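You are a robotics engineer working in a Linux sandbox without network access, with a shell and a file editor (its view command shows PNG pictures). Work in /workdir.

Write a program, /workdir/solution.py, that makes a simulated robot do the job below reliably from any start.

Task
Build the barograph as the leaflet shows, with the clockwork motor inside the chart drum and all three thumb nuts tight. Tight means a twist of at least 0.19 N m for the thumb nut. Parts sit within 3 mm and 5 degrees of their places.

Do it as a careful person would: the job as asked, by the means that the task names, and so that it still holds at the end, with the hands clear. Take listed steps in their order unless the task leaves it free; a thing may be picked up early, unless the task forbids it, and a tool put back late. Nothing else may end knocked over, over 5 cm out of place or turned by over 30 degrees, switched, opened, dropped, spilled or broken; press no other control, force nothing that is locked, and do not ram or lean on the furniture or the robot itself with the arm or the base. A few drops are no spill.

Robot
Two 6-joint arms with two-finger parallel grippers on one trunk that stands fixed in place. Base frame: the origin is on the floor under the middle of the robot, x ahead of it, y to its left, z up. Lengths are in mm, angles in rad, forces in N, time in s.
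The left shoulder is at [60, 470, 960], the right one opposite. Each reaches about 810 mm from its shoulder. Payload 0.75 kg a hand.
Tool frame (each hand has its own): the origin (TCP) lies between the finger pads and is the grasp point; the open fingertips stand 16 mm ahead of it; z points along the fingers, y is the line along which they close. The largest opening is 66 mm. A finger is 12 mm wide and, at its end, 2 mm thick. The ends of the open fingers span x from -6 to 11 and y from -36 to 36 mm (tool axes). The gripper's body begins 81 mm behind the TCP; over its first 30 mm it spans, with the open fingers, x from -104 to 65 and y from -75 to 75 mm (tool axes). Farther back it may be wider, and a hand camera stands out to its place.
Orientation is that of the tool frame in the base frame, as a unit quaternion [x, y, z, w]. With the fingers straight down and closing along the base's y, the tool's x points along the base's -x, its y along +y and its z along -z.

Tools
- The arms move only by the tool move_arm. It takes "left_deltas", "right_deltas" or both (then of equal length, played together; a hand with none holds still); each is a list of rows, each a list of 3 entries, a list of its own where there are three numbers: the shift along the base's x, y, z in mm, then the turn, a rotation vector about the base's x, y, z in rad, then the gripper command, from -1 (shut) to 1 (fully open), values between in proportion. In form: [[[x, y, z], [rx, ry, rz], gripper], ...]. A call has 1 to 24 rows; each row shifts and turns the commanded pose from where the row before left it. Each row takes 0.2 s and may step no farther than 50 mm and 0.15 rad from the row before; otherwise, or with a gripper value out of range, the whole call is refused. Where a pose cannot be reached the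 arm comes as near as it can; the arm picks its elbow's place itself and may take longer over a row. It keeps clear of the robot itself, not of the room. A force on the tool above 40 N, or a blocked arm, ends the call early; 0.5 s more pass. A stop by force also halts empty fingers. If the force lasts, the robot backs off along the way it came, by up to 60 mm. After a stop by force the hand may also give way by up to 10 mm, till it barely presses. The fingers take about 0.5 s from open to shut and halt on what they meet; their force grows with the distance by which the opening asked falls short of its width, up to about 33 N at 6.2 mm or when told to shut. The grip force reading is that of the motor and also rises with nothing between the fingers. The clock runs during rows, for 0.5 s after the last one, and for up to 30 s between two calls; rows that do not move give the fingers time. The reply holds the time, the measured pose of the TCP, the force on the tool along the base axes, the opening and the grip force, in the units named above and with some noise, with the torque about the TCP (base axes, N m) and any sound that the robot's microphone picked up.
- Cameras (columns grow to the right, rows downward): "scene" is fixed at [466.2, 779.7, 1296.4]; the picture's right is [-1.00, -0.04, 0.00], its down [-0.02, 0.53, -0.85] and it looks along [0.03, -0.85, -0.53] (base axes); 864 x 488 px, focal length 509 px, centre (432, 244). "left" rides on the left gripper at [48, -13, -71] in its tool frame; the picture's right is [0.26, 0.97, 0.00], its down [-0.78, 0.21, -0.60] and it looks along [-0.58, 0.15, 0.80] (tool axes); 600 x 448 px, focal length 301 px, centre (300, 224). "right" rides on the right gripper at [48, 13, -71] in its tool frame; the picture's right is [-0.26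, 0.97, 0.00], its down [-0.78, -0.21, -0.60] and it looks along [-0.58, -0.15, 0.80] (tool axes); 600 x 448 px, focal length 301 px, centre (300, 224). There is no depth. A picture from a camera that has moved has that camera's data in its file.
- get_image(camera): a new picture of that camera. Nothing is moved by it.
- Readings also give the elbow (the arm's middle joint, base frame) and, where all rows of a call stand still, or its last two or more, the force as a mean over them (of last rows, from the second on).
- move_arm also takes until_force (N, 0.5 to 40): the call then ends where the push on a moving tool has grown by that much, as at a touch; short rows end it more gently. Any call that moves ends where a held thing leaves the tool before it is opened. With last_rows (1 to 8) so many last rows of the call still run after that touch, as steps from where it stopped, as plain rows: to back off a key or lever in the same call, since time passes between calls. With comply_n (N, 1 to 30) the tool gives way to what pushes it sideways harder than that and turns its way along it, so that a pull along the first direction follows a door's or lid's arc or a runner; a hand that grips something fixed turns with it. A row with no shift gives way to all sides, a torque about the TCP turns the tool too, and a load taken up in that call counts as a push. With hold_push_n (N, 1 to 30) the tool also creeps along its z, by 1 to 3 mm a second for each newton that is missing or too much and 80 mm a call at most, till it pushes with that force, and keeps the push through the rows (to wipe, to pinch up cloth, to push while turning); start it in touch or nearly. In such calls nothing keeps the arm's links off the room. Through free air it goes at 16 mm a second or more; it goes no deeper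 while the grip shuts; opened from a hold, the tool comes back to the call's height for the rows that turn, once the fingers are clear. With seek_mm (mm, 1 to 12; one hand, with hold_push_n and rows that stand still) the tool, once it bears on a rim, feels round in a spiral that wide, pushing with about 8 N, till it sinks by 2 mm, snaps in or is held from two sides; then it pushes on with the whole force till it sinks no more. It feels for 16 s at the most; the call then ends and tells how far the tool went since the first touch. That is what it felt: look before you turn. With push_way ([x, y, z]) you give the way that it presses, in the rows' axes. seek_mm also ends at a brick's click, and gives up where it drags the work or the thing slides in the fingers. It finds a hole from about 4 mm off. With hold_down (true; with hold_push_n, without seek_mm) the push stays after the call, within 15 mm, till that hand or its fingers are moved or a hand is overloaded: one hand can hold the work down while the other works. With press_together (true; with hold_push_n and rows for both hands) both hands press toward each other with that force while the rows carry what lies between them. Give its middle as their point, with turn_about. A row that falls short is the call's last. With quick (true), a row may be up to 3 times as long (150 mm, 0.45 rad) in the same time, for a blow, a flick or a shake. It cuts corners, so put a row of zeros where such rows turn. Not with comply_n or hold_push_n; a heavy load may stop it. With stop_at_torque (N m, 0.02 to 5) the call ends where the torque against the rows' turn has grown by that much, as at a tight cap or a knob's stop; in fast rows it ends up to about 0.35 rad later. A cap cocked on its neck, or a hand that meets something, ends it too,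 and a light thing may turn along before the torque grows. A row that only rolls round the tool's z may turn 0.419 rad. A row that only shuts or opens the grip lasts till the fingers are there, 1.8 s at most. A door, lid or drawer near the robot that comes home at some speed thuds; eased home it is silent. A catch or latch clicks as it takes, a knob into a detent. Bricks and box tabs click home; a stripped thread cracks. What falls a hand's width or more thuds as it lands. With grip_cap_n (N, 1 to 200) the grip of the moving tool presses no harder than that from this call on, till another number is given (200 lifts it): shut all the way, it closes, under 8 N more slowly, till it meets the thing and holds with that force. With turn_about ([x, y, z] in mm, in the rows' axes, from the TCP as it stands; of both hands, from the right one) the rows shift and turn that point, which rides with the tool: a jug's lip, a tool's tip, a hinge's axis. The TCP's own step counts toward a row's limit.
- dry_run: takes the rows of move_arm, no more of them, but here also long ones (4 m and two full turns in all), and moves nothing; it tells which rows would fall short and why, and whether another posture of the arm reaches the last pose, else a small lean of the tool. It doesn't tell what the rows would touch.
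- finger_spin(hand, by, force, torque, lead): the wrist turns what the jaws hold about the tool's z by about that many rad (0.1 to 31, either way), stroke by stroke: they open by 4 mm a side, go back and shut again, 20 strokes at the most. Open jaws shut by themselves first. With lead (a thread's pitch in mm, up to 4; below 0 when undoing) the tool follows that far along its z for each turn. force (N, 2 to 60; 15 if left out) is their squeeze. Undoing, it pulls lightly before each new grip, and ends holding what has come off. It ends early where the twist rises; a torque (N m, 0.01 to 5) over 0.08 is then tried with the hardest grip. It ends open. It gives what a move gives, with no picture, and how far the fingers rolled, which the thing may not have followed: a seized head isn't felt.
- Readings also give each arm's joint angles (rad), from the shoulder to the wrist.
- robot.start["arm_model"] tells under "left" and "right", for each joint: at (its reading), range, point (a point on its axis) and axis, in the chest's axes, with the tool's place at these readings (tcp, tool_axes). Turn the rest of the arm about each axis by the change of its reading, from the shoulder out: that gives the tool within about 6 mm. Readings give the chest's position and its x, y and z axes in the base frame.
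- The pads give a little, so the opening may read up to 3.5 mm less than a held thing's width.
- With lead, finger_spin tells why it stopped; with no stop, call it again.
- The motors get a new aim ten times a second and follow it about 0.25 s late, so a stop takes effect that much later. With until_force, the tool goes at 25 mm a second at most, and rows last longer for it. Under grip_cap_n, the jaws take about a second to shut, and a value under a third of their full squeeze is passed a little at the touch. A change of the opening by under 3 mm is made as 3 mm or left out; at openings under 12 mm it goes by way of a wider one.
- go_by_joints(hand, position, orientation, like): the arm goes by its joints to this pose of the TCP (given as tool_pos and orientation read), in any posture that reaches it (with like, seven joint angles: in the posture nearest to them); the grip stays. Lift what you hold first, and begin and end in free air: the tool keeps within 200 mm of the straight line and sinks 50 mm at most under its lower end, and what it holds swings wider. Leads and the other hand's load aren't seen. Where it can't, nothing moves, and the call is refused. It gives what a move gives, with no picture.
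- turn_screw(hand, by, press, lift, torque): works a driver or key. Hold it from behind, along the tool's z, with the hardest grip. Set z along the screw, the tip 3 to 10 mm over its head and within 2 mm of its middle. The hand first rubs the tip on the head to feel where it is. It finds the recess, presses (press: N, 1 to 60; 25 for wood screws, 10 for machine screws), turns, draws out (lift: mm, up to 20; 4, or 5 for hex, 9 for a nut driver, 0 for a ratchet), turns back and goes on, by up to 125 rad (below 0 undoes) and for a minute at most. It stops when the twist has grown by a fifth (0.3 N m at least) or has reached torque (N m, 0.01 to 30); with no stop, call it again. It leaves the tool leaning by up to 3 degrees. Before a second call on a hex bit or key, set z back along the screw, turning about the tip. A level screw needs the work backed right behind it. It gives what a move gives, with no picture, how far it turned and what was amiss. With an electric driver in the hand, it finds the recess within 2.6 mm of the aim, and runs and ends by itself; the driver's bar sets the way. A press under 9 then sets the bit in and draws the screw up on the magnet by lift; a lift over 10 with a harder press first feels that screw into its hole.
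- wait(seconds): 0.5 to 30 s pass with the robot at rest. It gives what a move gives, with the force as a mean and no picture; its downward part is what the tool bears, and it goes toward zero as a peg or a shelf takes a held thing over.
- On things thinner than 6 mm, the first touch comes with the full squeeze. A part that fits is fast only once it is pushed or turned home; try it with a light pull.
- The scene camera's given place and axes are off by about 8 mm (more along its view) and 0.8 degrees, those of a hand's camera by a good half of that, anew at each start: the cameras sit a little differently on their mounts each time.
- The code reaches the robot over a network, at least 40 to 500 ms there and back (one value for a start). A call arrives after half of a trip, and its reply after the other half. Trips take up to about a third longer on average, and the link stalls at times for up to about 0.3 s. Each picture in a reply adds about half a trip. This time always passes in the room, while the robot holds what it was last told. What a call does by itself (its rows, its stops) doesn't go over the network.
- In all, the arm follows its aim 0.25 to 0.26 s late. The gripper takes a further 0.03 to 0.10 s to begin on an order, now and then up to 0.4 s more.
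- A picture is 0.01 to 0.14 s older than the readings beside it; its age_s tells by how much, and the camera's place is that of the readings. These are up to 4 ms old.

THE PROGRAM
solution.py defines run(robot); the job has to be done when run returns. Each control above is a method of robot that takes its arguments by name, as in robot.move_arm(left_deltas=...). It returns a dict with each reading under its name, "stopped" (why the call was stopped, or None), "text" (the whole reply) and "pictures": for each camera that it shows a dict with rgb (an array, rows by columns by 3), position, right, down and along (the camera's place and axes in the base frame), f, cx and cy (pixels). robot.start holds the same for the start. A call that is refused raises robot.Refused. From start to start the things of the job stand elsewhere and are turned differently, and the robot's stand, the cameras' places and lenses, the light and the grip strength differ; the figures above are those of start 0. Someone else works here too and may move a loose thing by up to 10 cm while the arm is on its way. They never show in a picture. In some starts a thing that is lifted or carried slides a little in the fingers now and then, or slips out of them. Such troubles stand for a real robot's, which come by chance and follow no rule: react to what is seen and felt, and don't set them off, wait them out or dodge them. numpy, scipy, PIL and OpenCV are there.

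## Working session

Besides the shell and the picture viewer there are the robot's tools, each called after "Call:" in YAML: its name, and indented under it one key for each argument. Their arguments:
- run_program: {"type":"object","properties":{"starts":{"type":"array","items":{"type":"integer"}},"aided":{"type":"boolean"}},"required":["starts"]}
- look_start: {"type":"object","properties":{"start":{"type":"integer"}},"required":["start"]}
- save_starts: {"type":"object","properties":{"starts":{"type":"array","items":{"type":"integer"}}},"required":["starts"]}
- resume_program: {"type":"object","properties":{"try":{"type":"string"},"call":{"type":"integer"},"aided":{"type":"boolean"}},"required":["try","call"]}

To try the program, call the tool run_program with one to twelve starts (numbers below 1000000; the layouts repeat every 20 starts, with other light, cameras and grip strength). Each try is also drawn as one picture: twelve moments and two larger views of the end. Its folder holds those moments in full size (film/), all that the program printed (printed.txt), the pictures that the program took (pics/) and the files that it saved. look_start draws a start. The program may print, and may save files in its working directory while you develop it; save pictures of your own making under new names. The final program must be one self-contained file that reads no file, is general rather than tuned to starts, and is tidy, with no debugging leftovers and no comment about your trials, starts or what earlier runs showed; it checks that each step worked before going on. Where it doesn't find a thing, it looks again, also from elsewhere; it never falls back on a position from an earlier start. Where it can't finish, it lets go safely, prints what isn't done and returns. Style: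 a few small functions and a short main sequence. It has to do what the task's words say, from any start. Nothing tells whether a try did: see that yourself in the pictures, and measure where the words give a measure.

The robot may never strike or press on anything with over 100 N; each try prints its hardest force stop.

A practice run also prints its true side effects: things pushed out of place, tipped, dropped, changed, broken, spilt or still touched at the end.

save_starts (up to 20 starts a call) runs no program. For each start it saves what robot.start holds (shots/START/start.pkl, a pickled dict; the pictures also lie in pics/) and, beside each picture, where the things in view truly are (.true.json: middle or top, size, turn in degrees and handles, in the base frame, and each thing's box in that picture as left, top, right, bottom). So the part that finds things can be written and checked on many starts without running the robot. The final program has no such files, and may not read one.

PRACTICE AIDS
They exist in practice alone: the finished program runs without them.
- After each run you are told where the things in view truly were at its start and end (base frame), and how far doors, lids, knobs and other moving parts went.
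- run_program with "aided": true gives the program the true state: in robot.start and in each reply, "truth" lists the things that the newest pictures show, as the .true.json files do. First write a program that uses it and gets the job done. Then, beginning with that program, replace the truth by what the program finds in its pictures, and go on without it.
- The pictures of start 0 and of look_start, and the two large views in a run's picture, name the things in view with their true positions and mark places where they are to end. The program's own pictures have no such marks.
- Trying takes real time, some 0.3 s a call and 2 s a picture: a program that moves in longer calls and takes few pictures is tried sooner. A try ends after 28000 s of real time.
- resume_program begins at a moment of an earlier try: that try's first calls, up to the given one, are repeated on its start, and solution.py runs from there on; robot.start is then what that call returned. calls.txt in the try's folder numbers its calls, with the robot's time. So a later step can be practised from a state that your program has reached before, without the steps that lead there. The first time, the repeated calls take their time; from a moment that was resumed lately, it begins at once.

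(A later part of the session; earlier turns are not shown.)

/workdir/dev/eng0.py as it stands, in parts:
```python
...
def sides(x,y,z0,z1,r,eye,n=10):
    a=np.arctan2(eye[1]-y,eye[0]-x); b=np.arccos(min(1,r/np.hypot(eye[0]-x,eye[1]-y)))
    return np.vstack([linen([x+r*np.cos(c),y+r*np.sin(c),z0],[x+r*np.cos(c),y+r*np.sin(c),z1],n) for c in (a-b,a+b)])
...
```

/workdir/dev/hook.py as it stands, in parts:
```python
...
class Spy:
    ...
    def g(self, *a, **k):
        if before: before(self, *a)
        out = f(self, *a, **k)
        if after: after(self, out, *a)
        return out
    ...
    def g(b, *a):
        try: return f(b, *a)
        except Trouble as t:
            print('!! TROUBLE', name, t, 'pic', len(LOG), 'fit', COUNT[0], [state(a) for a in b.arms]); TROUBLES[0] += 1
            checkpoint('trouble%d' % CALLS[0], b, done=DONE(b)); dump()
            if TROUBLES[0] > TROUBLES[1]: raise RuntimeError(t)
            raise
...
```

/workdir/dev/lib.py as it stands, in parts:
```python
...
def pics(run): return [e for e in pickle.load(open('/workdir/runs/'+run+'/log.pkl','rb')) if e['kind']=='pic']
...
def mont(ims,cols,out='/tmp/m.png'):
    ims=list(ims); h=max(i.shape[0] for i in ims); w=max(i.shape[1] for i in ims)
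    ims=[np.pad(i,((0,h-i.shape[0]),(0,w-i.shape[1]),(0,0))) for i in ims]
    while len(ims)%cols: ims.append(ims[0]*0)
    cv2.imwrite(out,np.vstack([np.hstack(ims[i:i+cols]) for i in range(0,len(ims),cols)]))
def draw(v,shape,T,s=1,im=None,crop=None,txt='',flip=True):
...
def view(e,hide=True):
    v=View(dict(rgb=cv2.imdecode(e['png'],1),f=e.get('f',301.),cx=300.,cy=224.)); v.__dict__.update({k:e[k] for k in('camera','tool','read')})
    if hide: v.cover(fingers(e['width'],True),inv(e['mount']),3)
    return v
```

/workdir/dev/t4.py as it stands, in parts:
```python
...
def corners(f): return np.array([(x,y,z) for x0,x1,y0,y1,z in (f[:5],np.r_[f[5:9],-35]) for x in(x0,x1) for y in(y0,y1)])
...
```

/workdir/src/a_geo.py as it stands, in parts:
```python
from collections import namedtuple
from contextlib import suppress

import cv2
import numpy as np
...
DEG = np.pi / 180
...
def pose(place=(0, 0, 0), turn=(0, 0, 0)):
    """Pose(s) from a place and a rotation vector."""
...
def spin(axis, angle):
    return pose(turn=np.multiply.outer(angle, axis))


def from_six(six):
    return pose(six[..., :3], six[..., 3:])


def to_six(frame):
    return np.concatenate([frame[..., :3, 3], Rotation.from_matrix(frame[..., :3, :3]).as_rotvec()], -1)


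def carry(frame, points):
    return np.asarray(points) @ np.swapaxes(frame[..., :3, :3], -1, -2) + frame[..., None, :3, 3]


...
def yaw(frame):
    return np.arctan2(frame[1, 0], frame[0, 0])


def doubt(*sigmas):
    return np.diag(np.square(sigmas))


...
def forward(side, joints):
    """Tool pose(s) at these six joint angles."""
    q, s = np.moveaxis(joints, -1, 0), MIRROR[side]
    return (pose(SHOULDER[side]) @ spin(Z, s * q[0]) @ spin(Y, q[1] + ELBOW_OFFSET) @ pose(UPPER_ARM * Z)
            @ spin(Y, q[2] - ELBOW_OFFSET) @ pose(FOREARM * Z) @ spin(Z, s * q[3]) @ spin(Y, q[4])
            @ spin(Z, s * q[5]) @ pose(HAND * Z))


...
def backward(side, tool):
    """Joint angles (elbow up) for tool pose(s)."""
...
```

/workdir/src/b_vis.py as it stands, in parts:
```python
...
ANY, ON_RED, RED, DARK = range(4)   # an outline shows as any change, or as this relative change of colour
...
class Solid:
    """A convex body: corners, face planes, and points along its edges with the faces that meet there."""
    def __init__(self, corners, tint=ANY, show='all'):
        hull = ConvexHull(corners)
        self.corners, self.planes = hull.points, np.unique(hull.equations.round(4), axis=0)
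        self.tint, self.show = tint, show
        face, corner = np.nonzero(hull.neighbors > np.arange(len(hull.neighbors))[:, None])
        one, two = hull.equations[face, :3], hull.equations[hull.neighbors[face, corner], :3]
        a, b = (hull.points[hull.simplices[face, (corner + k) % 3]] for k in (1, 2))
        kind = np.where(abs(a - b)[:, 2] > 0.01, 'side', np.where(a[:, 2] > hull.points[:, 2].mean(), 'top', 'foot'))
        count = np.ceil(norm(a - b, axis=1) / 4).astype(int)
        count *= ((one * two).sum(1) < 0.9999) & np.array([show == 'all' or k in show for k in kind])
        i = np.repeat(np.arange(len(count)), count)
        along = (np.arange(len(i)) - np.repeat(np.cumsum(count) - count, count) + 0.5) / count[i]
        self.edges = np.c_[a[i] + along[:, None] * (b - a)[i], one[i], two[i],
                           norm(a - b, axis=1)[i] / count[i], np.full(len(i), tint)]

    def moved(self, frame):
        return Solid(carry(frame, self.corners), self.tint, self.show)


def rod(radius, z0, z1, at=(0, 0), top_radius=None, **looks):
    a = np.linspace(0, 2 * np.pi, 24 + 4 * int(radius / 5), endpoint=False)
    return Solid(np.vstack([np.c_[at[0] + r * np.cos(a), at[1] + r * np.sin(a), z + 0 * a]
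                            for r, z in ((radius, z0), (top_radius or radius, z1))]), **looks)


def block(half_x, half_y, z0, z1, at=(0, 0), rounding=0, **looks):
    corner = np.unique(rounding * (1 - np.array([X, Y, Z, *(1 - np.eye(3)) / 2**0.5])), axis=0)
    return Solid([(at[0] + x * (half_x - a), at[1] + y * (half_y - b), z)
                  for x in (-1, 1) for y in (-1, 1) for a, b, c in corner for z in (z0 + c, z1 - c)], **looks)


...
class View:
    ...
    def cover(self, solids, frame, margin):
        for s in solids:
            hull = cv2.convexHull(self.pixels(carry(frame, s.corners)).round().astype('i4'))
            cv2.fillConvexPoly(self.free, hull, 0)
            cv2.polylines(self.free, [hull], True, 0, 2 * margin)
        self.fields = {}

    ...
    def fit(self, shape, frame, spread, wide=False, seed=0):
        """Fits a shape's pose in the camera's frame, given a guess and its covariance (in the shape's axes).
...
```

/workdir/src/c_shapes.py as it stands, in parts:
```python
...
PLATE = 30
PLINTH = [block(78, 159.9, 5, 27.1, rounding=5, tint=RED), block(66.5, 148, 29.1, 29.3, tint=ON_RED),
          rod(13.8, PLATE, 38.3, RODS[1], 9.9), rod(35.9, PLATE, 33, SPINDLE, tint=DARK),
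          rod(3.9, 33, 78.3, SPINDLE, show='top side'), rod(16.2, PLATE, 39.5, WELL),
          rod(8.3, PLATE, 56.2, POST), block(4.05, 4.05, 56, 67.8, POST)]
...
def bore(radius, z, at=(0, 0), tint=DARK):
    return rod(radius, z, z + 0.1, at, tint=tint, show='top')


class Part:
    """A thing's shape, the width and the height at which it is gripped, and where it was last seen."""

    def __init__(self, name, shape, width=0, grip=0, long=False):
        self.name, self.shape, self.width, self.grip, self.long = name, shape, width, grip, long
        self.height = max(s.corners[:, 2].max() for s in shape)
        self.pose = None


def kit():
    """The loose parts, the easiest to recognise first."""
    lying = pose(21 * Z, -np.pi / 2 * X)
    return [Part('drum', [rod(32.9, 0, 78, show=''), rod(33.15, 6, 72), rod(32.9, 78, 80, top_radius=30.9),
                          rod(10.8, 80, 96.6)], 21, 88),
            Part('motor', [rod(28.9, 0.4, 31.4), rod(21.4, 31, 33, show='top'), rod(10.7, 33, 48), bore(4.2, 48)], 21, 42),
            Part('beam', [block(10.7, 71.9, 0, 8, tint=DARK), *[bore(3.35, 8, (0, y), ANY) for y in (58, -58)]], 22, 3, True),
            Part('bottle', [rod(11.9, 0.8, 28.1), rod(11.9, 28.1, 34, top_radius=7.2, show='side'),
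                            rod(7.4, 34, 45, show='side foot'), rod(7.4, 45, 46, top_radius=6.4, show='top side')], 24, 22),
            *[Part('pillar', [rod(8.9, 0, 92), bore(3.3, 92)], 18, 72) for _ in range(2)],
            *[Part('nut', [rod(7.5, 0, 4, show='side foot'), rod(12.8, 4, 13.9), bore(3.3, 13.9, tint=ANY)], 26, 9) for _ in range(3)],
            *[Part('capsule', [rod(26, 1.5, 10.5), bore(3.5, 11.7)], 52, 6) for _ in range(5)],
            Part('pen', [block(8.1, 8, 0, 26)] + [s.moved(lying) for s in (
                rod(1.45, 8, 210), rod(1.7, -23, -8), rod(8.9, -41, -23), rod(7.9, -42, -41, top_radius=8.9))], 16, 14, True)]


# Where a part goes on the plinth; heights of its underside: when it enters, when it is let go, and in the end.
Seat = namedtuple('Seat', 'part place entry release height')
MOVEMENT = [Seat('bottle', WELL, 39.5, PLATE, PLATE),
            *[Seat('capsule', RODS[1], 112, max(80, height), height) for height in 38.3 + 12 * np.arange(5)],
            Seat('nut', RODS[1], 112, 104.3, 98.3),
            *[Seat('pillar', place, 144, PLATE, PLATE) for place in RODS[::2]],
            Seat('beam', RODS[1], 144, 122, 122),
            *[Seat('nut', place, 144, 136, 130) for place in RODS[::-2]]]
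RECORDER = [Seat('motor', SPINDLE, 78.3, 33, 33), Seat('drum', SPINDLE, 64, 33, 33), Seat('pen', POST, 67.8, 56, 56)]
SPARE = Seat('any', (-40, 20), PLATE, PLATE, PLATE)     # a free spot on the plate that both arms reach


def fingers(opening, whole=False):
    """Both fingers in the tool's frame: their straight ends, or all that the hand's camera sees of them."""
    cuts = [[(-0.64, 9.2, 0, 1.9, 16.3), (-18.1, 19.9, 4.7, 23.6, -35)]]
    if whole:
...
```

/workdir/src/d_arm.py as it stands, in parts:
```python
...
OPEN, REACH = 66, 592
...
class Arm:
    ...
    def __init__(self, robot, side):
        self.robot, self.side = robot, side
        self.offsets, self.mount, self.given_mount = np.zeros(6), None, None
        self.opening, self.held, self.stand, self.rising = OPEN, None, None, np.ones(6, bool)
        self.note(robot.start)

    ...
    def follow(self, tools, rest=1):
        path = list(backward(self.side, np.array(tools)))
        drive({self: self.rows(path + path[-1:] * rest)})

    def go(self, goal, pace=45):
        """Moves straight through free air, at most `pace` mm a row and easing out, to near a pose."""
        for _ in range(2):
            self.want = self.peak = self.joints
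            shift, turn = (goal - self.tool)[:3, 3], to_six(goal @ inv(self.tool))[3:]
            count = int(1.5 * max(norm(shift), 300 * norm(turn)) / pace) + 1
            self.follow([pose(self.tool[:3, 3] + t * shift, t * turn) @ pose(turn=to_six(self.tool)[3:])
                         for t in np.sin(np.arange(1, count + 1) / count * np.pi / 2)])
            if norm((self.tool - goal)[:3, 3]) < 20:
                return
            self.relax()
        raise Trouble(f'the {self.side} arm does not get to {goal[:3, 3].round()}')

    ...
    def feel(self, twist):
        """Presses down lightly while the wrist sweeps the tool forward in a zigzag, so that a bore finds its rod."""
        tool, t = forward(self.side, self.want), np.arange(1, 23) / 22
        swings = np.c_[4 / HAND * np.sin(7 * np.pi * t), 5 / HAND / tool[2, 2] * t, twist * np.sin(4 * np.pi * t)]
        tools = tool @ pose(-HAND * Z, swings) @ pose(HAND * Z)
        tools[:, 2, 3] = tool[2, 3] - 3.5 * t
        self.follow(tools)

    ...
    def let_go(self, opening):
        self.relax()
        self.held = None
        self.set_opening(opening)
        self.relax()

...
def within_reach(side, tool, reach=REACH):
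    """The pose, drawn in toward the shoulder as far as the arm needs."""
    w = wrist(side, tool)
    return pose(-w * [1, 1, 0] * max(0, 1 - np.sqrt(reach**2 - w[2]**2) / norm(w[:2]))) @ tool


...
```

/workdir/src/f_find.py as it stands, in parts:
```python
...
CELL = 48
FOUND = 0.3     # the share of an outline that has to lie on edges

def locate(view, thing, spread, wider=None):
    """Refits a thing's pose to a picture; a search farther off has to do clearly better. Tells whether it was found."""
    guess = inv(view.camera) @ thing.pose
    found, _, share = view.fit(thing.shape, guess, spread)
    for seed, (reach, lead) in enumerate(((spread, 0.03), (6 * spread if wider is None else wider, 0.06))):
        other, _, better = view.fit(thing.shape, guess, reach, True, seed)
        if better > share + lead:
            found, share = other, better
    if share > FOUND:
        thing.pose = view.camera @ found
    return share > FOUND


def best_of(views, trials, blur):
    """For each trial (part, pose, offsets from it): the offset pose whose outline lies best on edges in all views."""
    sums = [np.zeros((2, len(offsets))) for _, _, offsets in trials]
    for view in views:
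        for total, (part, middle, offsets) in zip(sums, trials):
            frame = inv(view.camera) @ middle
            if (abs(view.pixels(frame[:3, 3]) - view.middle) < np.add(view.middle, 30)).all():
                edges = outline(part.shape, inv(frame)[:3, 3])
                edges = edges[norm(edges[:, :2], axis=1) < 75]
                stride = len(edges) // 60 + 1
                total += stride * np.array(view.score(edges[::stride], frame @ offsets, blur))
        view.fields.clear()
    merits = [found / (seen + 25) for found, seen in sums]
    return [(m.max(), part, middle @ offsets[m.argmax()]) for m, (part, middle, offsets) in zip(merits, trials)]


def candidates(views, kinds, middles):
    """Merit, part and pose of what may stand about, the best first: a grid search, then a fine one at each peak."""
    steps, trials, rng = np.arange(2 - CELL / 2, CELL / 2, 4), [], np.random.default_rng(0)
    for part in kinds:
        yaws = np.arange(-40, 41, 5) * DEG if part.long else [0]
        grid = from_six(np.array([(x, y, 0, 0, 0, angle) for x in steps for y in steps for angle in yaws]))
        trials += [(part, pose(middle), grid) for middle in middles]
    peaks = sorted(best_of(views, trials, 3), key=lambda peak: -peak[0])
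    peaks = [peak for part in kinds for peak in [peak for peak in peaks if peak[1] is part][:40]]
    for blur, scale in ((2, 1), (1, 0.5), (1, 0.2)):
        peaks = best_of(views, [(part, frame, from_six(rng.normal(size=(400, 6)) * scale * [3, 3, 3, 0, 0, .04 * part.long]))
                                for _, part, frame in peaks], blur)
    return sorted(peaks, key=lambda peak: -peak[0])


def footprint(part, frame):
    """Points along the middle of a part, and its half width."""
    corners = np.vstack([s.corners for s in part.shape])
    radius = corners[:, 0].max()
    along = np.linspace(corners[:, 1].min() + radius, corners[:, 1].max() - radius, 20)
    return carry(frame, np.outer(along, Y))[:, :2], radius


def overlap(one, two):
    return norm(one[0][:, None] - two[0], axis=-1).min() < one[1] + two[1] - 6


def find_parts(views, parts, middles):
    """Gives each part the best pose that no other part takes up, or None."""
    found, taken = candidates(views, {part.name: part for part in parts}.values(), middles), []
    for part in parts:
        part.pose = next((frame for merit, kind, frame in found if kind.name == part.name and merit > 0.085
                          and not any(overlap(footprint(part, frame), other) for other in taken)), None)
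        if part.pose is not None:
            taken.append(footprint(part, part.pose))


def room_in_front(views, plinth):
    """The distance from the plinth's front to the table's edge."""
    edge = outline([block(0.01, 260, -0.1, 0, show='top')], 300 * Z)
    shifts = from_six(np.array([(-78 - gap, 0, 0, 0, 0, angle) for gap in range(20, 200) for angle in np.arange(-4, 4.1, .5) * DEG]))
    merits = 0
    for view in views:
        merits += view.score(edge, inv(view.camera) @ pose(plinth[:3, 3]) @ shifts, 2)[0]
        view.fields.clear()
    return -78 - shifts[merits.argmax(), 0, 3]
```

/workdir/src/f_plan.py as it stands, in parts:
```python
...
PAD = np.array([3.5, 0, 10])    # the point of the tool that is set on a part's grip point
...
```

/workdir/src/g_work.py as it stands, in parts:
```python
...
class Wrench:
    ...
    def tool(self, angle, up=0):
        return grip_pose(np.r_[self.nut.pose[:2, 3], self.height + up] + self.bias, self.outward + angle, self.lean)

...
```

View /tmp/m.png

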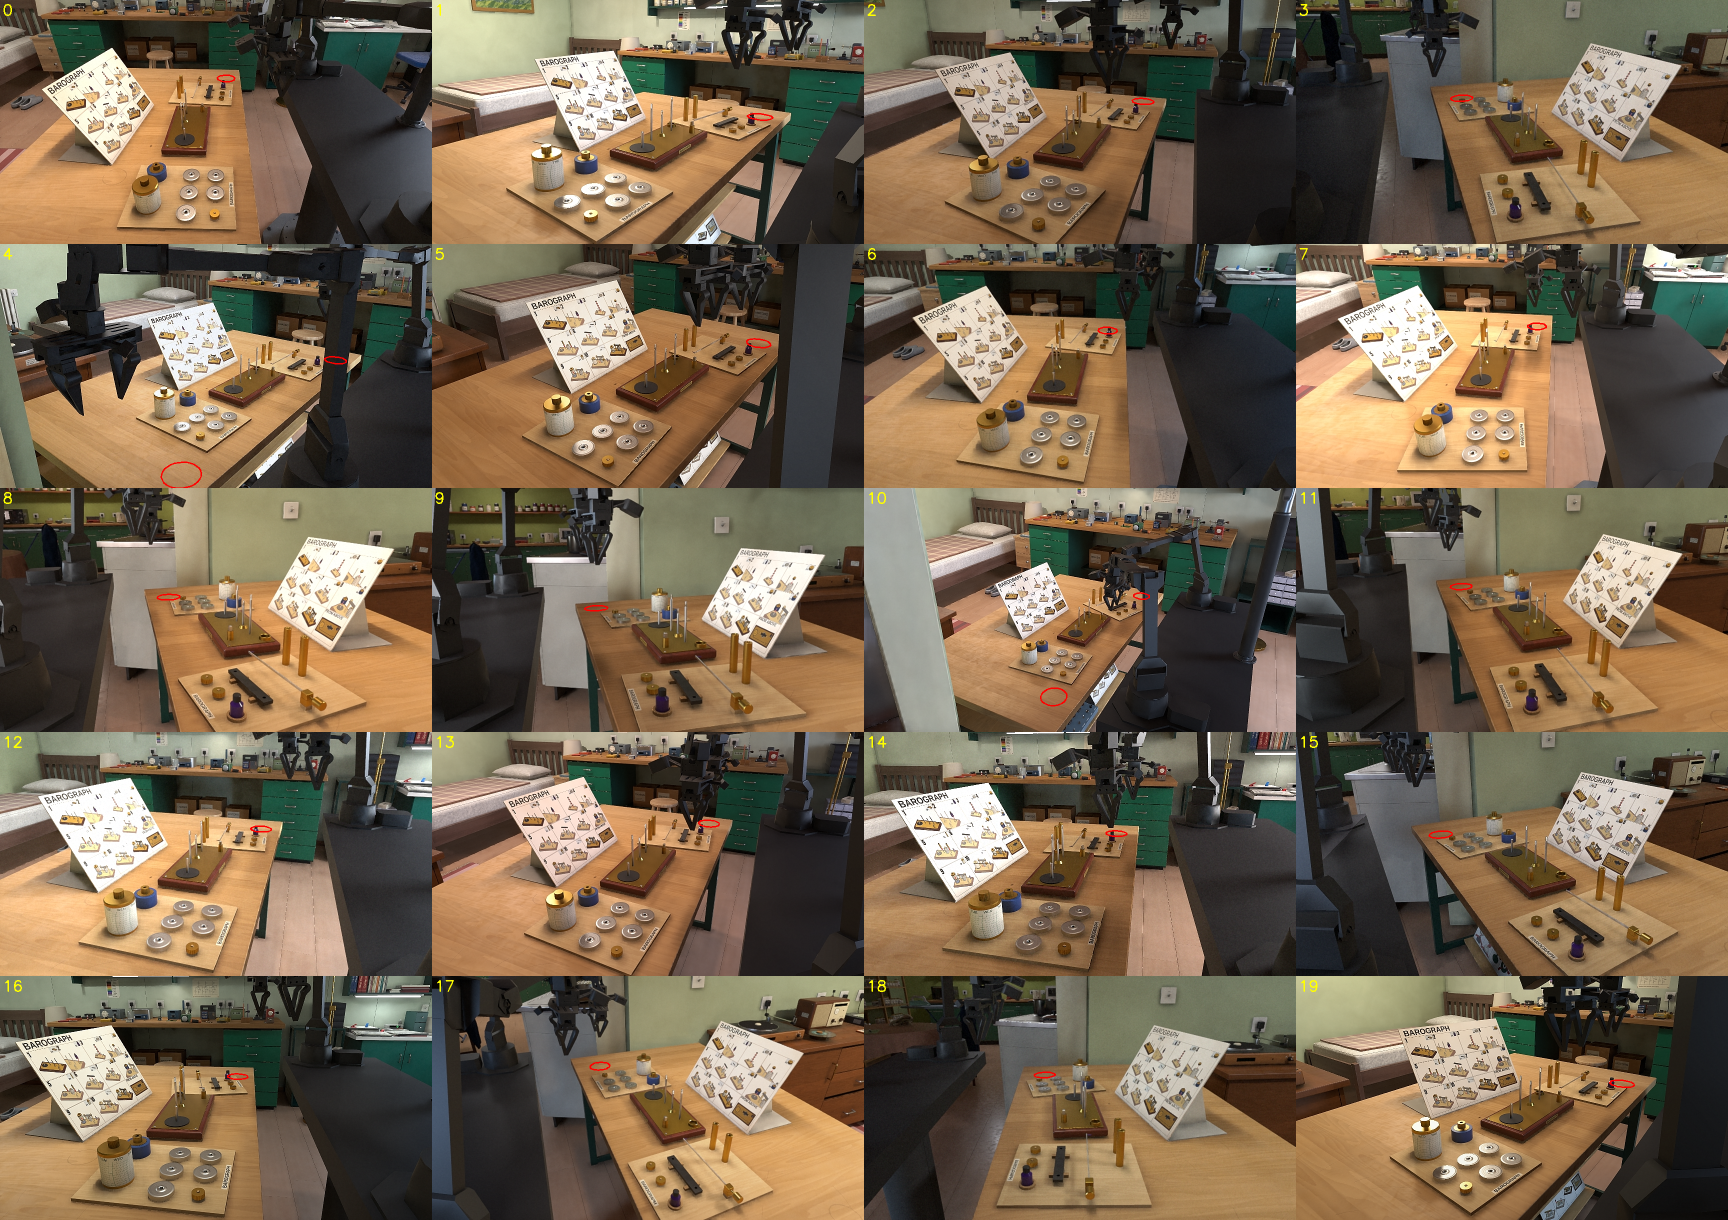

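```bash
cd /workdir; for s in 1 2 4 5 7 8 11 13; do echo "=== $s"; grep -E "TROUBLE|BUILT|Error|^real" runs/028_start$s/out.txt | cut -c1-150; done; grep -A14 "TROUBLE" runs/028_start4/out.txt | grep -v "   fit" | cut -c1-200 | tail -30; ls runs/028_start4 | head -60
```

```text
=== 1
!! TROUBLE tighten stopped in row 11 (right hand): the arm was blocked; the commanded pose is now the measured one pic 181 fit 800 ['left call 711 t 5
!! TROUBLE tighten the nut is not seen in its place pic 190 fit 830 ['left call 748 t 577 at [330.44 399.63 999.47] F [ 6.7 -2.8  0.3] M [-0.08 -0.23 
!! TROUBLE tighten the nut is not seen in its place pic 199 fit 860 ['left call 782 t 577 at [330.44 399.63 999.47] F [ 6.7 -2.8  0.3] M [-0.08 -0.23 
real 2458 s cpu 218 s calls 782 pics 199
=== 2
!! TROUBLE fit stopped in row 7 (left hand): the held thing left the tool; the commanded pose is now the measured one pic 90 fit 349 ['left call 324 t
!! TROUBLE fit stopped in row 4 (right hand): the held thing left the tool; the commanded pose is now the measured one pic 94 fit 362 ['left call 348 
!! TROUBLE fit stopped in row 6 (right hand): the held thing left the tool; the commanded pose is now the measured one pic 163 fit 627 ['left call 680
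!! TROUBLE fit the beam is not seen in its place pic 193 fit 720 ['left call 776 t 1215 at [334.35 397.71 993.42] F [ 8.7 -2.9  0.3] M [-0.13 -0.2  -0
!! TROUBLE fit stopped in row 4 (right hand): the force on the tool passed its limit at 46 N (the readings are from after the stop); the commanded pos
    if TROUBLES[0] > TROUBLES[1]: raise RuntimeError(t)
RuntimeError: stopped in row 4 (right hand): the force on the tool passed its limit at 46 N (the readings are from after the stop); the commanded pose
real 2543 s cpu 287 s calls 798 pics 199
=== 4
!! TROUBLE fit the capsule is not where it was pic 87 fit 342 ['left call 293 t 478 at [534.95 195.54 808.58] F [ 0.6 -3.   3.6] M [0.12 0.08 0.19] w 
!! TROUBLE fit the capsule is not where it was pic 101 fit 348 ['left call 344 t 583 at [440.46  50.22 830.4 ] F [ 1.9 -0.8  3. ] M [ 0.07  0.16 -0.21
!! TROUBLE tighten the nut is not seen in its place pic 275 fit 1153 ['left call 1082 t 1702 at [329.45 398.33 999.68] F [ 6.9 -2.7  2.9] M [ 0.05 -0.
!! TROUBLE fit stopped in row 4 (left hand): the held thing left the tool; the commanded pose is now the measured one pic 333 fit 1437 ['left call 150
BUILT
real 5896 s cpu 485 s calls 1662 pics 382
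=== 5
!! TROUBLE tighten the nut is not seen in its place pic 233 fit 1103 ['left call 829 t 680 at [329.29 399.26 999.54] F [ 7.1 -3.5  1.4] M [ 0.01 -0.13
!! TROUBLE tighten the nut is not seen in its place pic 242 fit 1133 ['left call 861 t 680 at [329.29 399.26 999.54] F [ 7.1 -3.5  1.4] M [ 0.01 -0.13
!! TROUBLE fit stopped in row 5 (left hand): the held thing left the tool; the commanded pose is now the measured one pic 258 fit 1182 ['left call 114
!! TROUBLE fit the nut is not seen in its place pic 289 fit 1275 ['left call 1242 t 2098 at [397.58  70.36 988.58] F [-3.8  1.3  0.4] M [0.08 0.03 0. 
!! TROUBLE fit the nut is not where it was pic 306 fit 1293 ['left call 1296 t 2161 at [330.3  398.88 999.53] F [ 7.2 -3.4  2.1] M [-0.15 -0.17  0.  ]
    if TROUBLES[0] > TROUBLES[1]: raise RuntimeError(t)
RuntimeError: the nut is not where it was
real 4480 s cpu 363 s calls 1296 pics 306
=== 7
!! TROUBLE fit the pen does not go on pic 355 fit 1741 ['left call 1377 t 2075 at [330.1  399.45 998.87] F [ 8.2 -3.6  0.6] M [-0.02 -0.26 -0.02] w 65
BUILT
real 5404 s cpu 491 s calls 1524 pics 406
=== 8
!! TROUBLE fit the beam does not go on pic 245 fit 1206 ['left call 818 t 706 at [329.27 398.78 998.97] F [ 7.6 -3.4  0.4] M [-0.1  -0.2  -0.04] w 65.
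!! TROUBLE fit the beam is not seen in the hand pic 312 fit 1518 ['left call 988 t 1368 at [329.46 400.46 997.88] F [ 6.3 -2.8 -0.1] M [-0.12 -0.18 -0
!! TROUBLE fit the beam is not seen in the hand pic 348 fit 1644 ['left call 1097 t 1647 at [330.29 400.49 998.4 ] F [ 7.3 -2.8 -0.5] M [-0.12 -0.21 -
!! TROUBLE tighten stopped in row 3 (right hand): the force on the tool passed its limit at 40 N (the readings are from after the stop); the commanded
real 4932 s cpu 540 s calls 1506 pics 438
=== 11
!! TROUBLE fit the capsule does not go on pic 175 fit 859 ['left call 494 t 1015 at [ 443.91 -120.51  892.1 ] F [-2.2  1.9 -6.1] M [-0.18 -0.14  0.12]
!! TROUBLE fit the beam is not seen in its place pic 277 fit 1385 ['left call 894 t 1042 at [330.44 400.83 999.25] F [ 0.7 -1.2 -5.5] M [-0.13 -0.16  
!! TROUBLE fit no beam is found within reach pic 293 fit 1400 ['left call 945 t 1906 at [330.97 400.04 999.  ] F [ 8.5 -2.5  0.4] M [-0.06 -0.24 -0.03
!! TROUBLE fit no beam is found within reach pic 309 fit 1415 ['left call 996 t 2038 at [330.61 399.6  999.56] F [ 8.2 -3.3  2.2] M [-0.15 -0.25 -0.05
!! TROUBLE fit no beam is found within reach pic 325 fit 1430 ['left call 1047 t 2172 at [330.24 399.77 998.86] F [ 8.6 -2.6  0.8] M [-0.07 -0.25 -0.0
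    if TROUBLES[0] > TROUBLES[1]: raise RuntimeError(t)
RuntimeError: no beam is found within reach
real 3737 s cpu 437 s calls 1047 pics 325
=== 13
!! TROUBLE fit the capsule is not where it was pic 115 fit 502 ['left call 365 t 581 at [431.28 271.53 808.19] F [ 2.3 -1.1  3.6] M [-0.05  0.16 -0.14
BUILT
real 4967 s cpu 397 s calls 1361 pics 327
survey room 151.0 call 340
   drum (array([646.3, 305.2, 750.3]), np.float64(0.0), array([ 11., -10.]))
   motor (array([644.2, 195.4, 750.4]), np.float64(0.0), array([  9., -10.]))
   beam (array([ 489.7, -377.2,  754.7]), np.float64(-2.2), array([ 1., -6.]))
   pillar (array([ 632.2, -317. ,  748.8]), np.float64(0.0), array([ 2., -8.]))
   pillar (array([ 629.9, -377.4,  748. ]), np.float64(0.0), array([ 1., -8.]))
   nut (array([ 424.5, -369.3,  747.9]), np.float64(0.0), array([ 1., -5.]))
   nut (array([466.5, 340. , 749.1]), np.float64(0.0), array([12., -8.]))
   nut (array([ 426. , -309.7,  749.3]), np.float64(0.0), array([-0., -6.]))
--
!! TROUBLE fit the capsule is not where it was pic 101 fit 348 ['left call 344 t 583 at [440.46  50.22 830.4 ] F [ 1.9 -0.8  3. ] M [ 0.07  0.16 -0.21] w 66.0 f 0.1', 'right call 344 t 576 at [ 329.36
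CHECKPOINT trouble344 call 344
Trouble: the capsule is not where it was
survey room 151.0 call 391
   drum (array([645.4, 305.3, 750.3]), np.float64(0.0), array([ 10., -10.]))
   motor (array([643.6, 195.6, 750.7]), np.float64(0.0), array([ 9., -9.]))
   beam (array([ 489.5, -377. ,  754.9]), np.float64(-2.3), array([ 1., -6.]))
   pillar (array([ 633.1, -316.8,  748.7]), np.float64(0.0), array([ 3., -8.]))
   pillar (array([ 629.5, -377.1,  749.1]), np.float64(0.0), array([ 1., -8.]))
   nut (array([466.2, 340. , 750.7]), np.float64(0.0), array([11., -8.]))
   nut (array([ 426. , -310.3,  750.4]), np.float64(0.0), array([ 0., -6.]))
   nut (array([ 424.1, -369.1,  749.3]), np.float64(0.0), array([ 0., -5.]))
--
!! TROUBLE tighten the nut is not seen in its place pic 275 fit 1153 ['left call 1082 t 1702 at [329.45 398.33 999.68] F [ 6.9 -2.7  2.9] M [ 0.05 -0.08 -0.03] w 65.8 f 0.0', 'right call 1082 t 1741 a
CHECKPOINT trouble1082 call 1082
Trouble: the nut is not seen in its place
--
!! TROUBLE fit stopped in row 4 (left hand): the held thing left the tool; the commanded pose is now the measured one pic 333 fit 1437 ['left call 1509 t 2310 at [639.65 306.38 975.32] F [ 0.   0.1 -1
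CHECKPOINT trouble1509 call 1509
Trouble: stopped in row 4 (left hand): the held thing left the tool; the commanded pose is now the measured one
calls.txt
cp_01.pkl
cp_02.pkl
cp_03.pkl
cp_04.pkl
cp_05.pkl
cp_06.pkl
cp_07.pkl
cp_08.pkl
cp_09.pkl
cp_10.pkl
cp_11.pkl
cp_12.pkl
cp_13.pkl
cp_14.pkl
cp_15.pkl
cp_moved00.pkl
cp_moved12.pkl
cp_survey1564.pkl
cp_survey340.pkl
cp_survey391.pkl
cp_survey85.pkl
cp_trouble1082.pkl
cp_trouble1509.pkl
cp_trouble293.pkl
cp_trouble344.pkl
film.png
fit0025.jpg
fit0037.jpg
fit0049.jpg
fit0056.jpg
fit0061.jpg
fit0073.jpg
fit0085.jpg
fit0093.jpg
fit0096.jpg
fit0108.jpg
fit0120.jpg
fit0132.jpg
fit0144.jpg
fit0156.jpg
fit0163.jpg
fit0168.jpg
fit0169.jpg
fit0180.jpg
fit0181.jpg
fit0192.jpg
fit0193.jpg
fit0204.jpg
fit0205.jpg
fit0216.jpg
fit0217.jpg
fit0227.jpg
fit0229.jpg
fit0241.jpg
fit0242.jpg
fit0253.jpg
fit0265.jpg
fit0277.jpg
fit0289.jpg
```

```bash
cd /workdir; cp -r src /workdir/dev/src_036; grep -h "^==" runs/028*/out.txt | awk '{print $2,$3,$4,$5,$7,$9,$11,$12}' | sort | awk '{k=$1" "$2$3" "$4; c[k]=c[k]" "$5"/"$6"/"$7"/"$8} END{for(k in c) print k, c[k]}' | sort | cut -c1-260; cat dev/t12.py
```

```text
beam (20,-25) right  2.0/0/87/90 2.0/0/87/90 2.1/0/88/88 2.2/0/85/91 2.2/0/87/86 2.2/0/88/89 2.2/0/99/90 2.3/0/100/90 2.3/0/100/90 2.3/0/97/90 2.3/0/99/90 6.9/28/81/90
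bottle (45,-128) right  3.8/12/45/90 4.3/12/52/90 4.4/12/-45/98 4.4/12/52/90 4.5/12/52/98 4.6/12/-60/90 4.6/12/60/105 4.7/12/52/98
capsule (20,-25) left  15.5/30/22/-75 15.9/30/-60/-68 15.9/35/-75/-82 16.0/30/-75/-75 16.0/30/-82/-68 16.0/30/22/-68 17.1/30/-75/-75 18.0/40/-90/-75 19.1/42/-105/-75 19.3/42/30/-75 8.8/40/-52/-75 8.8/40/-60/-75 8.8/40/-68/-75 8.8/40/-75/-75 8.8/40/22/-75 8.8/4
drum (3,103) left  3.4/22/-15/-38 3.9/25/-15/-38 3.9/28/-15/-38 5.3/32/0/-45
motor (3,103) left  3.3/20/-30/-38 4.1/25/-22/-45 4.9/30/-22/-45
nut (20,-25) right  0.0/0/15/45 0.0/0/22/45 0.1/0/15/45 0.1/0/15/45 0.1/0/30/45 0.1/0/7/45 0.1/0/7/45 1.2/0/98/45 3.9/18/0/52
nut (20,-83) right  0.1/0/15/38 0.1/0/15/38 0.1/0/22/38 0.1/0/22/45 0.1/0/22/45 0.1/0/22/45 1.5/10/22/45
nut (20,33) left  4.4/20/38/-52 4.5/20/-75/-52 4.5/20/38/-52 4.6/20/38/-52 4.7/22/30/-52 6.4/30/-75/-52
nut (20,33) right  2.9/10/68/52
pen (-45,-105) right  7.8/18/88/89 8.3/18/96/89 8.4/18/88/89 8.5/20/88/89
pillar (20,-83) right  0.8/0/0/15 1.1/0/22/52 1.1/0/7/60 1.1/2/7/52 1.3/2/7/22 1.3/2/7/52 1.5/5/7/52 3.3/18/15/45
pillar (20,33) right  1.7/7/7/45 1.9/7/7/52 3.0/18/15/52 3.1/18/15/52 3.1/18/15/52 3.2/18/15/52 3.7/20/15/52 8.7/38/0/60
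from lib import *
import resource
run=sys.argv[1]; L=pics(run); cp=pickle.load(open('runs/%s/cp_survey85.pkl'%run,'rb')); P=cp['home']
V=[view(e) for e in L[14:26]]
for v in V: v.cover(PLINTH[2:],inv(v.camera)@P,2)
cells = P[:3, 3] + [(x, y, 0) for x in np.arange(-4, 5) * CELL for y in np.arange(-12, 13) * CELL]
on_plate = (abs(carry(inv(P), cells)[:, :2]) < (70, 150)).all(1)
K=kit(); t=time.process_time()
find_parts(V, K, [cell + z * Z for cell, up in zip(cells, on_plate) for z in ((PLATE,) if up else (4, 14))])
print('cpu',time.process_time()-t,'MB',resource.getrusage(0).ru_maxrss/1e3)
for p in K: print(p.name,None if p.pose is None else (p.pose[:3,3],round(yaw(p.pose)/DEG,1)))
t=time.process_time(); print(room_in_front(V,P),time.process_time()-t,'MB',resource.getrusage(0).ru_maxrss/1e3)
```

```bash
cd /workdir; python3 - <<'E'
import re
def sub(f,a,b):
    s=open(f).read(); assert s.count(a)==1,(f,a,s.count(a)); open(f,'w').write(s.replace(a,b))
def between(f,a,b,new):
    s=open(f).read(); i=s.index(a); j=s.index(b,i) if b else len(s); open(f,'w').write(s[:i]+new+s[j:])
sub('src/a_geo.py','from contextlib import suppress\n','from contextlib import suppress\nfrom copy import copy\n')
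sub('src/b_vis.py','''        self.tint, self.show = tint, show
''','')
sub('src/b_vis.py','''        return Solid(carry(frame, self.corners), self.tint, self.show)
''','''        other, turn, e = copy(self), frame[:3, :3].T, self.edges
        other.corners, other.planes = carry(frame, self.corners), self.planes @ inv(frame)
        other.edges = np.c_[carry(frame, e[:, :3]), e[:, 3:6] @ turn, e[:, 6:9] @ turn, e[:, 9:]]
        return other
''')
between('src/c_shapes.py','class Part:','# Where a part goes','''class Part:
    """A thing's shape, the width and the height at which it is gripped, and where it was last seen.
    A long thing is looked for round the given yaws. A fallen one knows what it is after a quarter turn back."""

    def __init__(self, name, shape, width=0, grip=0, yaws=(), righted=None):
        self.name, self.shape, self.width, self.grip, self.righted = name, shape, width, grip, righted
        self.long, self.yaws = bool(yaws), np.array(yaws or [0]) * DEG
        self.corners = np.vstack([s.corners for s in shape])
        self.height, self.pose = self.corners[:, 2].max(), None

    def at(self, frame):
        other = copy(self)
        other.pose = frame
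        return other

    def tipped(self, yaws=()):
        """The part after falling over toward +y."""
        tipping = spin(X, -np.pi / 2) @ pose(-self.grip * Z)
        grip = -carry(tipping, self.corners)[:, 2].min()
        return Part(self.name, [s.moved(pose(grip * Z) @ tipping) for s in self.shape], self.width, grip, yaws, self)


# The loose parts, the easiest to recognise first.
KIT = {part.name: part for part in (
    Part('drum', [rod(32.9, 0, 78, show=''), rod(33.15, 6, 72), rod(32.9, 78, 80, top_radius=30.9), rod(10.8, 80, 96.6)], 21, 88),
    Part('motor', [rod(28.9, 0.4, 31.4), rod(21.4, 31, 33, show='top'), rod(10.7, 33, 48), bore(4.2, 48)], 21, 42),
    Part('beam', [block(10.7, 71.9, 0, 8, tint=DARK), *[bore(3.35, 8, (0, y), ANY) for y in (58, -58)]], 22, 3, (-60, 0, 60)),
    Part('bottle', [rod(11.9, 0.8, 28.1), rod(11.9, 28.1, 34, top_radius=7.2, show='side'),
                    rod(7.4, 34, 45, show='side foot'), rod(7.4, 45, 46, top_radius=6.4, show='top side')], 24, 22),
    Part('pillar', [rod(8.9, 0, 92), bore(3.3, 92)], 18, 72),
    Part('nut', [rod(7.5, 0, 4, show='side foot'), rod(12.8, 4, 13.9), bore(3.3, 13.9, tint=ANY),
                 bore(3.3, 0, tint=ANY).moved(spin(X, np.pi))], 26, 9),
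    Part('capsule', [rod(26, 1.5, 10.5), bore(3.5, 11.7)], 52, 6),
    Part('pen', [block(8.1, 8, 0, 26)] + [s.moved(pose(21 * Z, -np.pi / 2 * X)) for s in (
        rod(1.45, 8, 210), rod(1.7, -23, -8), rod(8.9, -41, -23), rod(7.9, -42, -41, top_radius=8.9))], 16, 14, (-60, 0, 60)))}
FALLEN = [KIT[name].tipped(range(-150, 180, 60)) for name in ('drum', 'motor', 'bottle', 'nut')]
FALLEN += [FALLEN[-1].tipped(), KIT['pillar'].tipped((-150, -90, -30))]
PEGS = {name: Part('peg', [rod(3, 0, height)]) for name, height in (('nut', 14), ('pillar', 30), ('motor', 30))}

''')
sub('src/c_shapes.py',"SPARE = Seat('any', (-40, 20), PLATE, PLATE, PLATE)     # a free spot on the plate that both arms reach",
"""SPARE = (-40, 20)   # a free spot on the plate that both arms reach
BESIDE = [(x, y, 0) for x in (-140, -60) for y in (570, -570)]      # free spots on the table beyond the boards""")
between('src/d_arm.py','            shift, turn = (goal - self.tool)[:3, 3], to_six(goal @ inv(self.tool))[3:]','            if norm((self.tool - goal)','''            shift, swing = (goal - self.tool)[:3, 3], backward(self.side, goal) - self.joints
            count = int(1.5 * max(norm(shift), 300 * abs(swing).max()) / pace) + 1
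            t = np.sin(np.arange(1, count + 1) / count * np.pi / 2)[:, None]
            tools = forward(self.side, self.joints + t * swing)
            tools[:, :3, 3] = self.tool[:3, 3] + t * shift
            self.follow([within_reach(self.side, tool, REACH + 8) for tool in tools])
''')
sub('src/d_arm.py','''        self.opening, self.held, self.stand, self.rising = OPEN, None, None, np.ones(6, bool)
''','''        self.opening, self.rising = OPEN, np.ones(6, bool)
        self.load = self.held = self.stand = None   # the part in hand, its pose in the tool, where to put it down
''')
sub('src/d_arm.py',"        self.held = None\n        self.set_opening","        self.load = self.held = None\n        self.set_opening")
sub('src/d_arm.py',"tool[2, 3] - 3.5 * t","tool[2, 3] + 2.6 / tool[2, 2] * t")
between('src/f_find.py','def locate','    guess = inv','''def locate(view, thing, spread, wider=None, needed=FOUND):
    """Refits a thing's pose to a picture; a search farther off has to do clearly better. Tells whether it was found."""
''')
sub('src/f_find.py','''    if share > FOUND:
        thing.pose = view.camera @ found
    return share > FOUND''','''    if share > needed:
        thing.pose = view.camera @ found
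    return share > needed''')
between('src/f_find.py','def candidates','def room_in_front','''def candidates(views, kinds, middles):
    """What may stand about, the likeliest first: a grid search, then a fine one at each peak."""
    steps, trials, rng = np.arange(2 - CELL / 2, CELL / 2, 4), [], np.random.default_rng(0)
    for part in kinds:
        yaws = np.arange(-30, 30, 5) * DEG if part.long else [0]
        grid = from_six(np.array([(x, y, 0, 0, 0, angle) for x in steps for y in steps for angle in yaws]))
        for turn in spin(Z, part.yaws):
            turned = inv(turn) @ grid @ turn
            trials += [(part, pose(middle) @ turn, turned) for middle in middles]
    peaks = best_of(views, trials, 3)
    peaks = [peak for part in kinds for peak in [peak for peak in peaks if peak[1] is part][:40]]
    for blur, scale in ((2, 1), (1, 0.5), (1, 0.2)):
        peaks = best_of(views, [(part, frame, from_six(rng.normal(size=(400, 6)) * scale * [3, 3, 3, 0, 0, .04 * part.long]))
                                for _, part, frame in peaks], blur)
    return [part.at(frame) for merit, part, frame in peaks if merit > 0.085]


def footprint(part):
    """Points along the middle of a part, and its half width."""
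    radius = part.corners[:, 0].max()
    along = np.linspace(part.corners[:, 1].min() + radius, part.corners[:, 1].max() - radius, 20)
    return carry(part.pose, np.outer(along, Y))[:, :2], radius


def overlap(one, two):
    (points, radius), (others, other_radius) = footprint(one), footprint(two)
    return norm(points[:, None] - others, axis=-1).min() < radius + other_radius - 6


def find_parts(views, names, fallen, middles):
    """For each name the likeliest part that no other one overlaps. Those named in `fallen` may lie on their sides."""
    kinds = [part for part in KIT.values() if part.name in names] + [part for part in FALLEN if part.name in fallen & set(names)]
    found, parts = candidates(views, kinds, middles), []
    for name in sorted(names, key=lambda name: (name in fallen, list(KIT).index(name))):
        parts += [part for part in found if part.name == name and not any(overlap(part, other) for other in parts)][:1]
    return parts


''')
sub('src/f_find.py','''    return [(m.max(), part, middle @ offsets[m.argmax()]) for m, (part, middle, offsets) in zip(merits, trials)]
''','''    peaks = [(m.max(), part, middle @ offsets[m.argmax()]) for m, (part, middle, offsets) in zip(merits, trials)]
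    return sorted(peaks, key=lambda peak: -peak[0])
''')
E
cat > dev/t.py <<'E'
import sys; sys.path.insert(0,'dev')
from lib import *
import lib, resource
run,a,b,cpn=sys.argv[1],int(sys.argv[2]),int(sys.argv[3]),sys.argv[4]; fallen=set(sys.argv[5:])
L=pics(run); cp=pickle.load(open('runs/%s/cp_%s.pkl'%(run,cpn),'rb')); H=cp['home']; P=cp['P']
seats=MOVEMENT+RECORDER; shape=PLINTH+[x.moved(pose((*s.place,s.height))) for s in seats[:cp['done']] for x in KIT[s.part].shape]
V=[view(e) for e in L[a:b]]
for v in V: v.cover(shape[2:],inv(v.camera)@P,2)
cells = H[:3, 3] + [(x, y, 0) for x in np.arange(-4, 5) * CELL for y in np.arange(-13, 14) * CELL]
on_plate = (abs(carry(inv(P), cells)[:, :2]) < (70, 150)).all(1)
bo=lib.best_of; LAST=[]
def bo2(*a):
    o=bo(*a); LAST[:]=o; return o
lib.best_of=bo2
def kn(p): return p.name+('' if not p.righted else '_lying' if not p.righted.righted else '_flipped')
t=time.process_time()
K=find_parts(V,[s.part for s in seats[cp['done']:]],fallen,[cell + z * Z for cell, up in zip(cells, on_plate) for z in ((PLATE,) if up else (4, 14))])
print('cpu',time.process_time()-t,'MB',resource.getrusage(0).ru_maxrss/1e3)
for p in K: print(kn(p),p.pose[:3,3],round(yaw(p.pose)/DEG,1))
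for k in sorted({kn(p) for m,p,f in LAST}):
    out=[]
    for m,p,f in LAST:
        if kn(p)==k and all(norm(f[:2,3]-g[:2,3])>15 for _,g in out): out.append((m,f))
    print(k,' '.join('%.3f@%d,%d,%d'%(m,*f[:3,3]) for m,f in out[:6]))
print({(x['name'],tuple(x['centre']),x['tilt']) for e in L[a:b] for x in e['truth'] if x['tilt']})
E
ls runs/028_start5/cp_s* runs/028_start2/cp_s*; (python3 dev/t.py 028_start2 98 110 survey403 nut pillar > /tmp/a.txt &  python3 dev/t.py 028_start5 262 274 $(ls runs/028_start5/ | grep -o 'survey1[0-9][0-9][0-9]' | head -1) nut motor drum > /tmp/b.txt; wait); cat /tmp/a.txt /tmp/b.txt
```

```text
runs/028_start2/cp_survey403.pkl
runs/028_start2/cp_survey727.pkl
runs/028_start2/cp_survey85.pkl
runs/028_start5/cp_survey1196.pkl
runs/028_start5/cp_survey1293.pkl
runs/028_start5/cp_survey85.pkl
cpu 152.584713983 MB 571.528
drum [631.23 306.22 748.79] 0.0
motor [611.03 198.17 748.46] 0.0
beam [ 477.65 -361.1   754.09] -3.3
pen [ 538.14 -464.96  752.38] -4.7
pillar [ 618.57 -363.69  746.46] 0.0
pillar [ 622.51 -303.44  746.04] 0.0
nut [ 416.39 -291.93  745.44] 0.0
nut [459.68 370.19 748.48] 0.0
nut [ 419.96 -321.93  743.04] 0.0
beam 0.301@477,-361,754 0.173@423,108,762 0.169@399,109,763 0.166@479,-320,754 0.165@348,-403,741 0.160@480,-131,762
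drum 0.194@631,306,748 0.065@384,-66,773 0.064@374,-20,769 0.056@635,-325,739 0.049@752,-181,759 0.047@591,-698,743
motor 0.231@611,198,748 0.113@422,67,762 0.065@440,-74,773 0.057@762,84,741 0.053@324,-248,753 0.051@759,-142,753
nut 0.260@416,-291,745 0.257@459,370,748 0.236@419,-321,743 0.125@409,-425,741 0.094@480,-301,749 0.084@621,-307,747
nut_flipped 0.204@419,-321,745 0.185@416,-291,749 0.170@459,370,751 0.099@408,-425,745 0.078@444,300,747 0.069@632,203,757
nut_lying 0.134@620,-304,746 0.133@461,372,741 0.123@616,-361,746 0.112@419,-290,741 0.102@473,-423,743 0.092@348,63,749
pen 0.168@538,-464,752 0.156@349,-688,753 0.100@464,-174,769 0.099@731,-232,737 0.096@477,-157,752 0.096@491,-128,744
pillar 0.302@618,-363,746 0.300@622,-303,746 0.112@655,-366,737 0.094@655,-299,735 0.072@389,-328,744 0.064@357,-296,759
pillar_lying 0.183@481,-361,747 0.159@478,-411,747 0.157@483,-309,748 0.131@687,-295,745 0.128@683,-368,745 0.127@461,90,765
{('thumb nut', (423.0, -321.0, 755.0), 180)}
cpu 229.848323459 MB 696.124
pen [ 530.16 -460.68  754.31] -5.5
drum [614.62 321.23 748.3 ] 0.0
motor [624.54 211.39 747.79] 0.0
nut [400.72 351.9  744.05] 0.0
drum 0.180@614,321,748 0.082@380,-22,779 0.081@372,-56,775 0.069@437,-82,774 0.054@766,-163,749 0.046@379,65,774
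drum_lying 0.128@760,-208,746 0.120@466,-176,749 0.110@329,-70,776 0.109@752,-127,750 0.104@328,-104,766 0.100@355,-71,771
motor 0.222@624,211,747 0.107@436,-78,773 0.089@406,64,770 0.059@762,-158,750 0.055@760,120,743 0.052@381,-692,752
motor_lying 0.136@644,211,740 0.108@748,199,742 0.095@633,231,738 0.091@340,72,771 0.090@359,0,763 0.089@391,72,771
nut 0.230@400,351,744 0.088@402,-419,742 0.080@465,-199,766 0.072@766,-220,739 0.068@533,-463,743 0.068@740,176,742
nut_flipped 0.183@401,352,748 0.079@423,-94,776 0.072@465,-199,770 0.072@400,-419,748 0.067@484,90,754 0.067@643,218,757
nut_lying 0.137@401,353,739 0.128@467,-195,761 0.123@744,181,738 0.107@340,-84,777 0.105@529,-461,757 0.096@346,-9,773
pen 0.150@530,-460,754 0.137@360,-686,754 0.115@479,-54,748 0.114@754,-193,750 0.112@607,-694,750 0.110@384,-690,752
{('thumb nut', (403.0, 350.0, 755.0), 180)}
```

```bash
cd /workdir; sed -i 's/16, 14, (-60, 0, 60)))}/16, 14, (-30, 30)))}/' src/c_shapes.py; cp dev/t.py dev/t12.py; cat > dev/t.py <<'E'
import sys; sys.path.insert(0,'dev')
from lib import *
ims=[]
for run in ('028_start1','028_start2','028_start5','028_start13'):
    L=pics(run)
    for i,e in enumerate(L):
        if e['width']<44 or e['tool'][2,3]>830: continue
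        for x in e['truth'] or []:
            if 'nut' in x['name'] and norm(np.array(x['centre'][:2])-carry(e['tool'],[PAD])[0][:2])<22 and x['centre'][2]<790:
                v=view(e); out=[]
                for k in (KIT['nut'],FALLEN[4]):
                    p=k.at(pose((*carry(e['tool'],[PAD])[0][:2],x['centre'][2]-8)))
                    locate(v,p,doubt(3,3,2,.005,.005,0)); T=inv(v.camera)@p.pose
                    _,_,sh=v.fit(p.shape,T,doubt(.3,.3,.3,.002,.002,0),True)
                    out.append(round(sh,2)); 
                    if x['tilt'] or len(ims)<16: ims.append(draw(v,p.shape,T,2,crop=130,txt='%s %d %d %.2f'%(run[9:],i,x['tilt'],sh)))
                print(run,i,x['tilt'],out,round(e['tool'][2,3]))
mont(ims,6)
E
python3 dev/t.py
```

```text
028_start1 100 0 [np.float64(0.71), np.float64(0.42)] 806
028_start1 101 0 [np.float64(0.73), np.float64(0.43)] 791
028_start1 164 0 [np.float64(0.56), np.float64(0.34)] 807
028_start1 165 0 [np.float64(0.62), np.float64(0.38)] 791
028_start2 92 0 [np.float64(0.54), np.float64(0.36)] 804
028_start2 93 0 [np.float64(0.63), np.float64(0.38)] 787
028_start2 110 0 [np.float64(0.46), np.float64(0.35)] 806
028_start2 111 0 [np.float64(0.45), np.float64(0.34)] 788
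028_start2 197 180 [np.float64(0.52), np.float64(0.5)] 802
028_start2 198 180 [np.float64(0.47), np.float64(0.47)] 785
028_start5 114 0 [np.float64(0.5), np.float64(0.38)] 807
028_start5 115 0 [np.float64(0.52), np.float64(0.38)] 789
028_start5 214 0 [np.float64(0.48), np.float64(0.33)] 809
028_start5 215 0 [np.float64(0.6), np.float64(0.38)] 789
028_start5 256 0 [np.float64(0.61), np.float64(0.37)] 808
028_start5 257 0 [np.float64(0.57), np.float64(0.36)] 791
028_start5 274 180 [np.float64(0.47), np.float64(0.47)] 805
028_start5 275 180 [np.float64(0.47), np.float64(0.44)] 787
028_start13 140 0 [np.float64(0.6), np.float64(0.4)] 807
028_start13 141 0 [np.float64(0.61), np.float64(0.37)] 790
028_start13 204 0 [np.float64(0.59), np.float64(0.37)] 807
028_start13 205 0 [np.float64(0.62), np.float64(0.37)] 789
028_start13 229 0 [np.float64(0.61), np.float64(0.39)] 808
028_start13 230 0 [np.float64(0.58), np.float64(0.35)] 790
```

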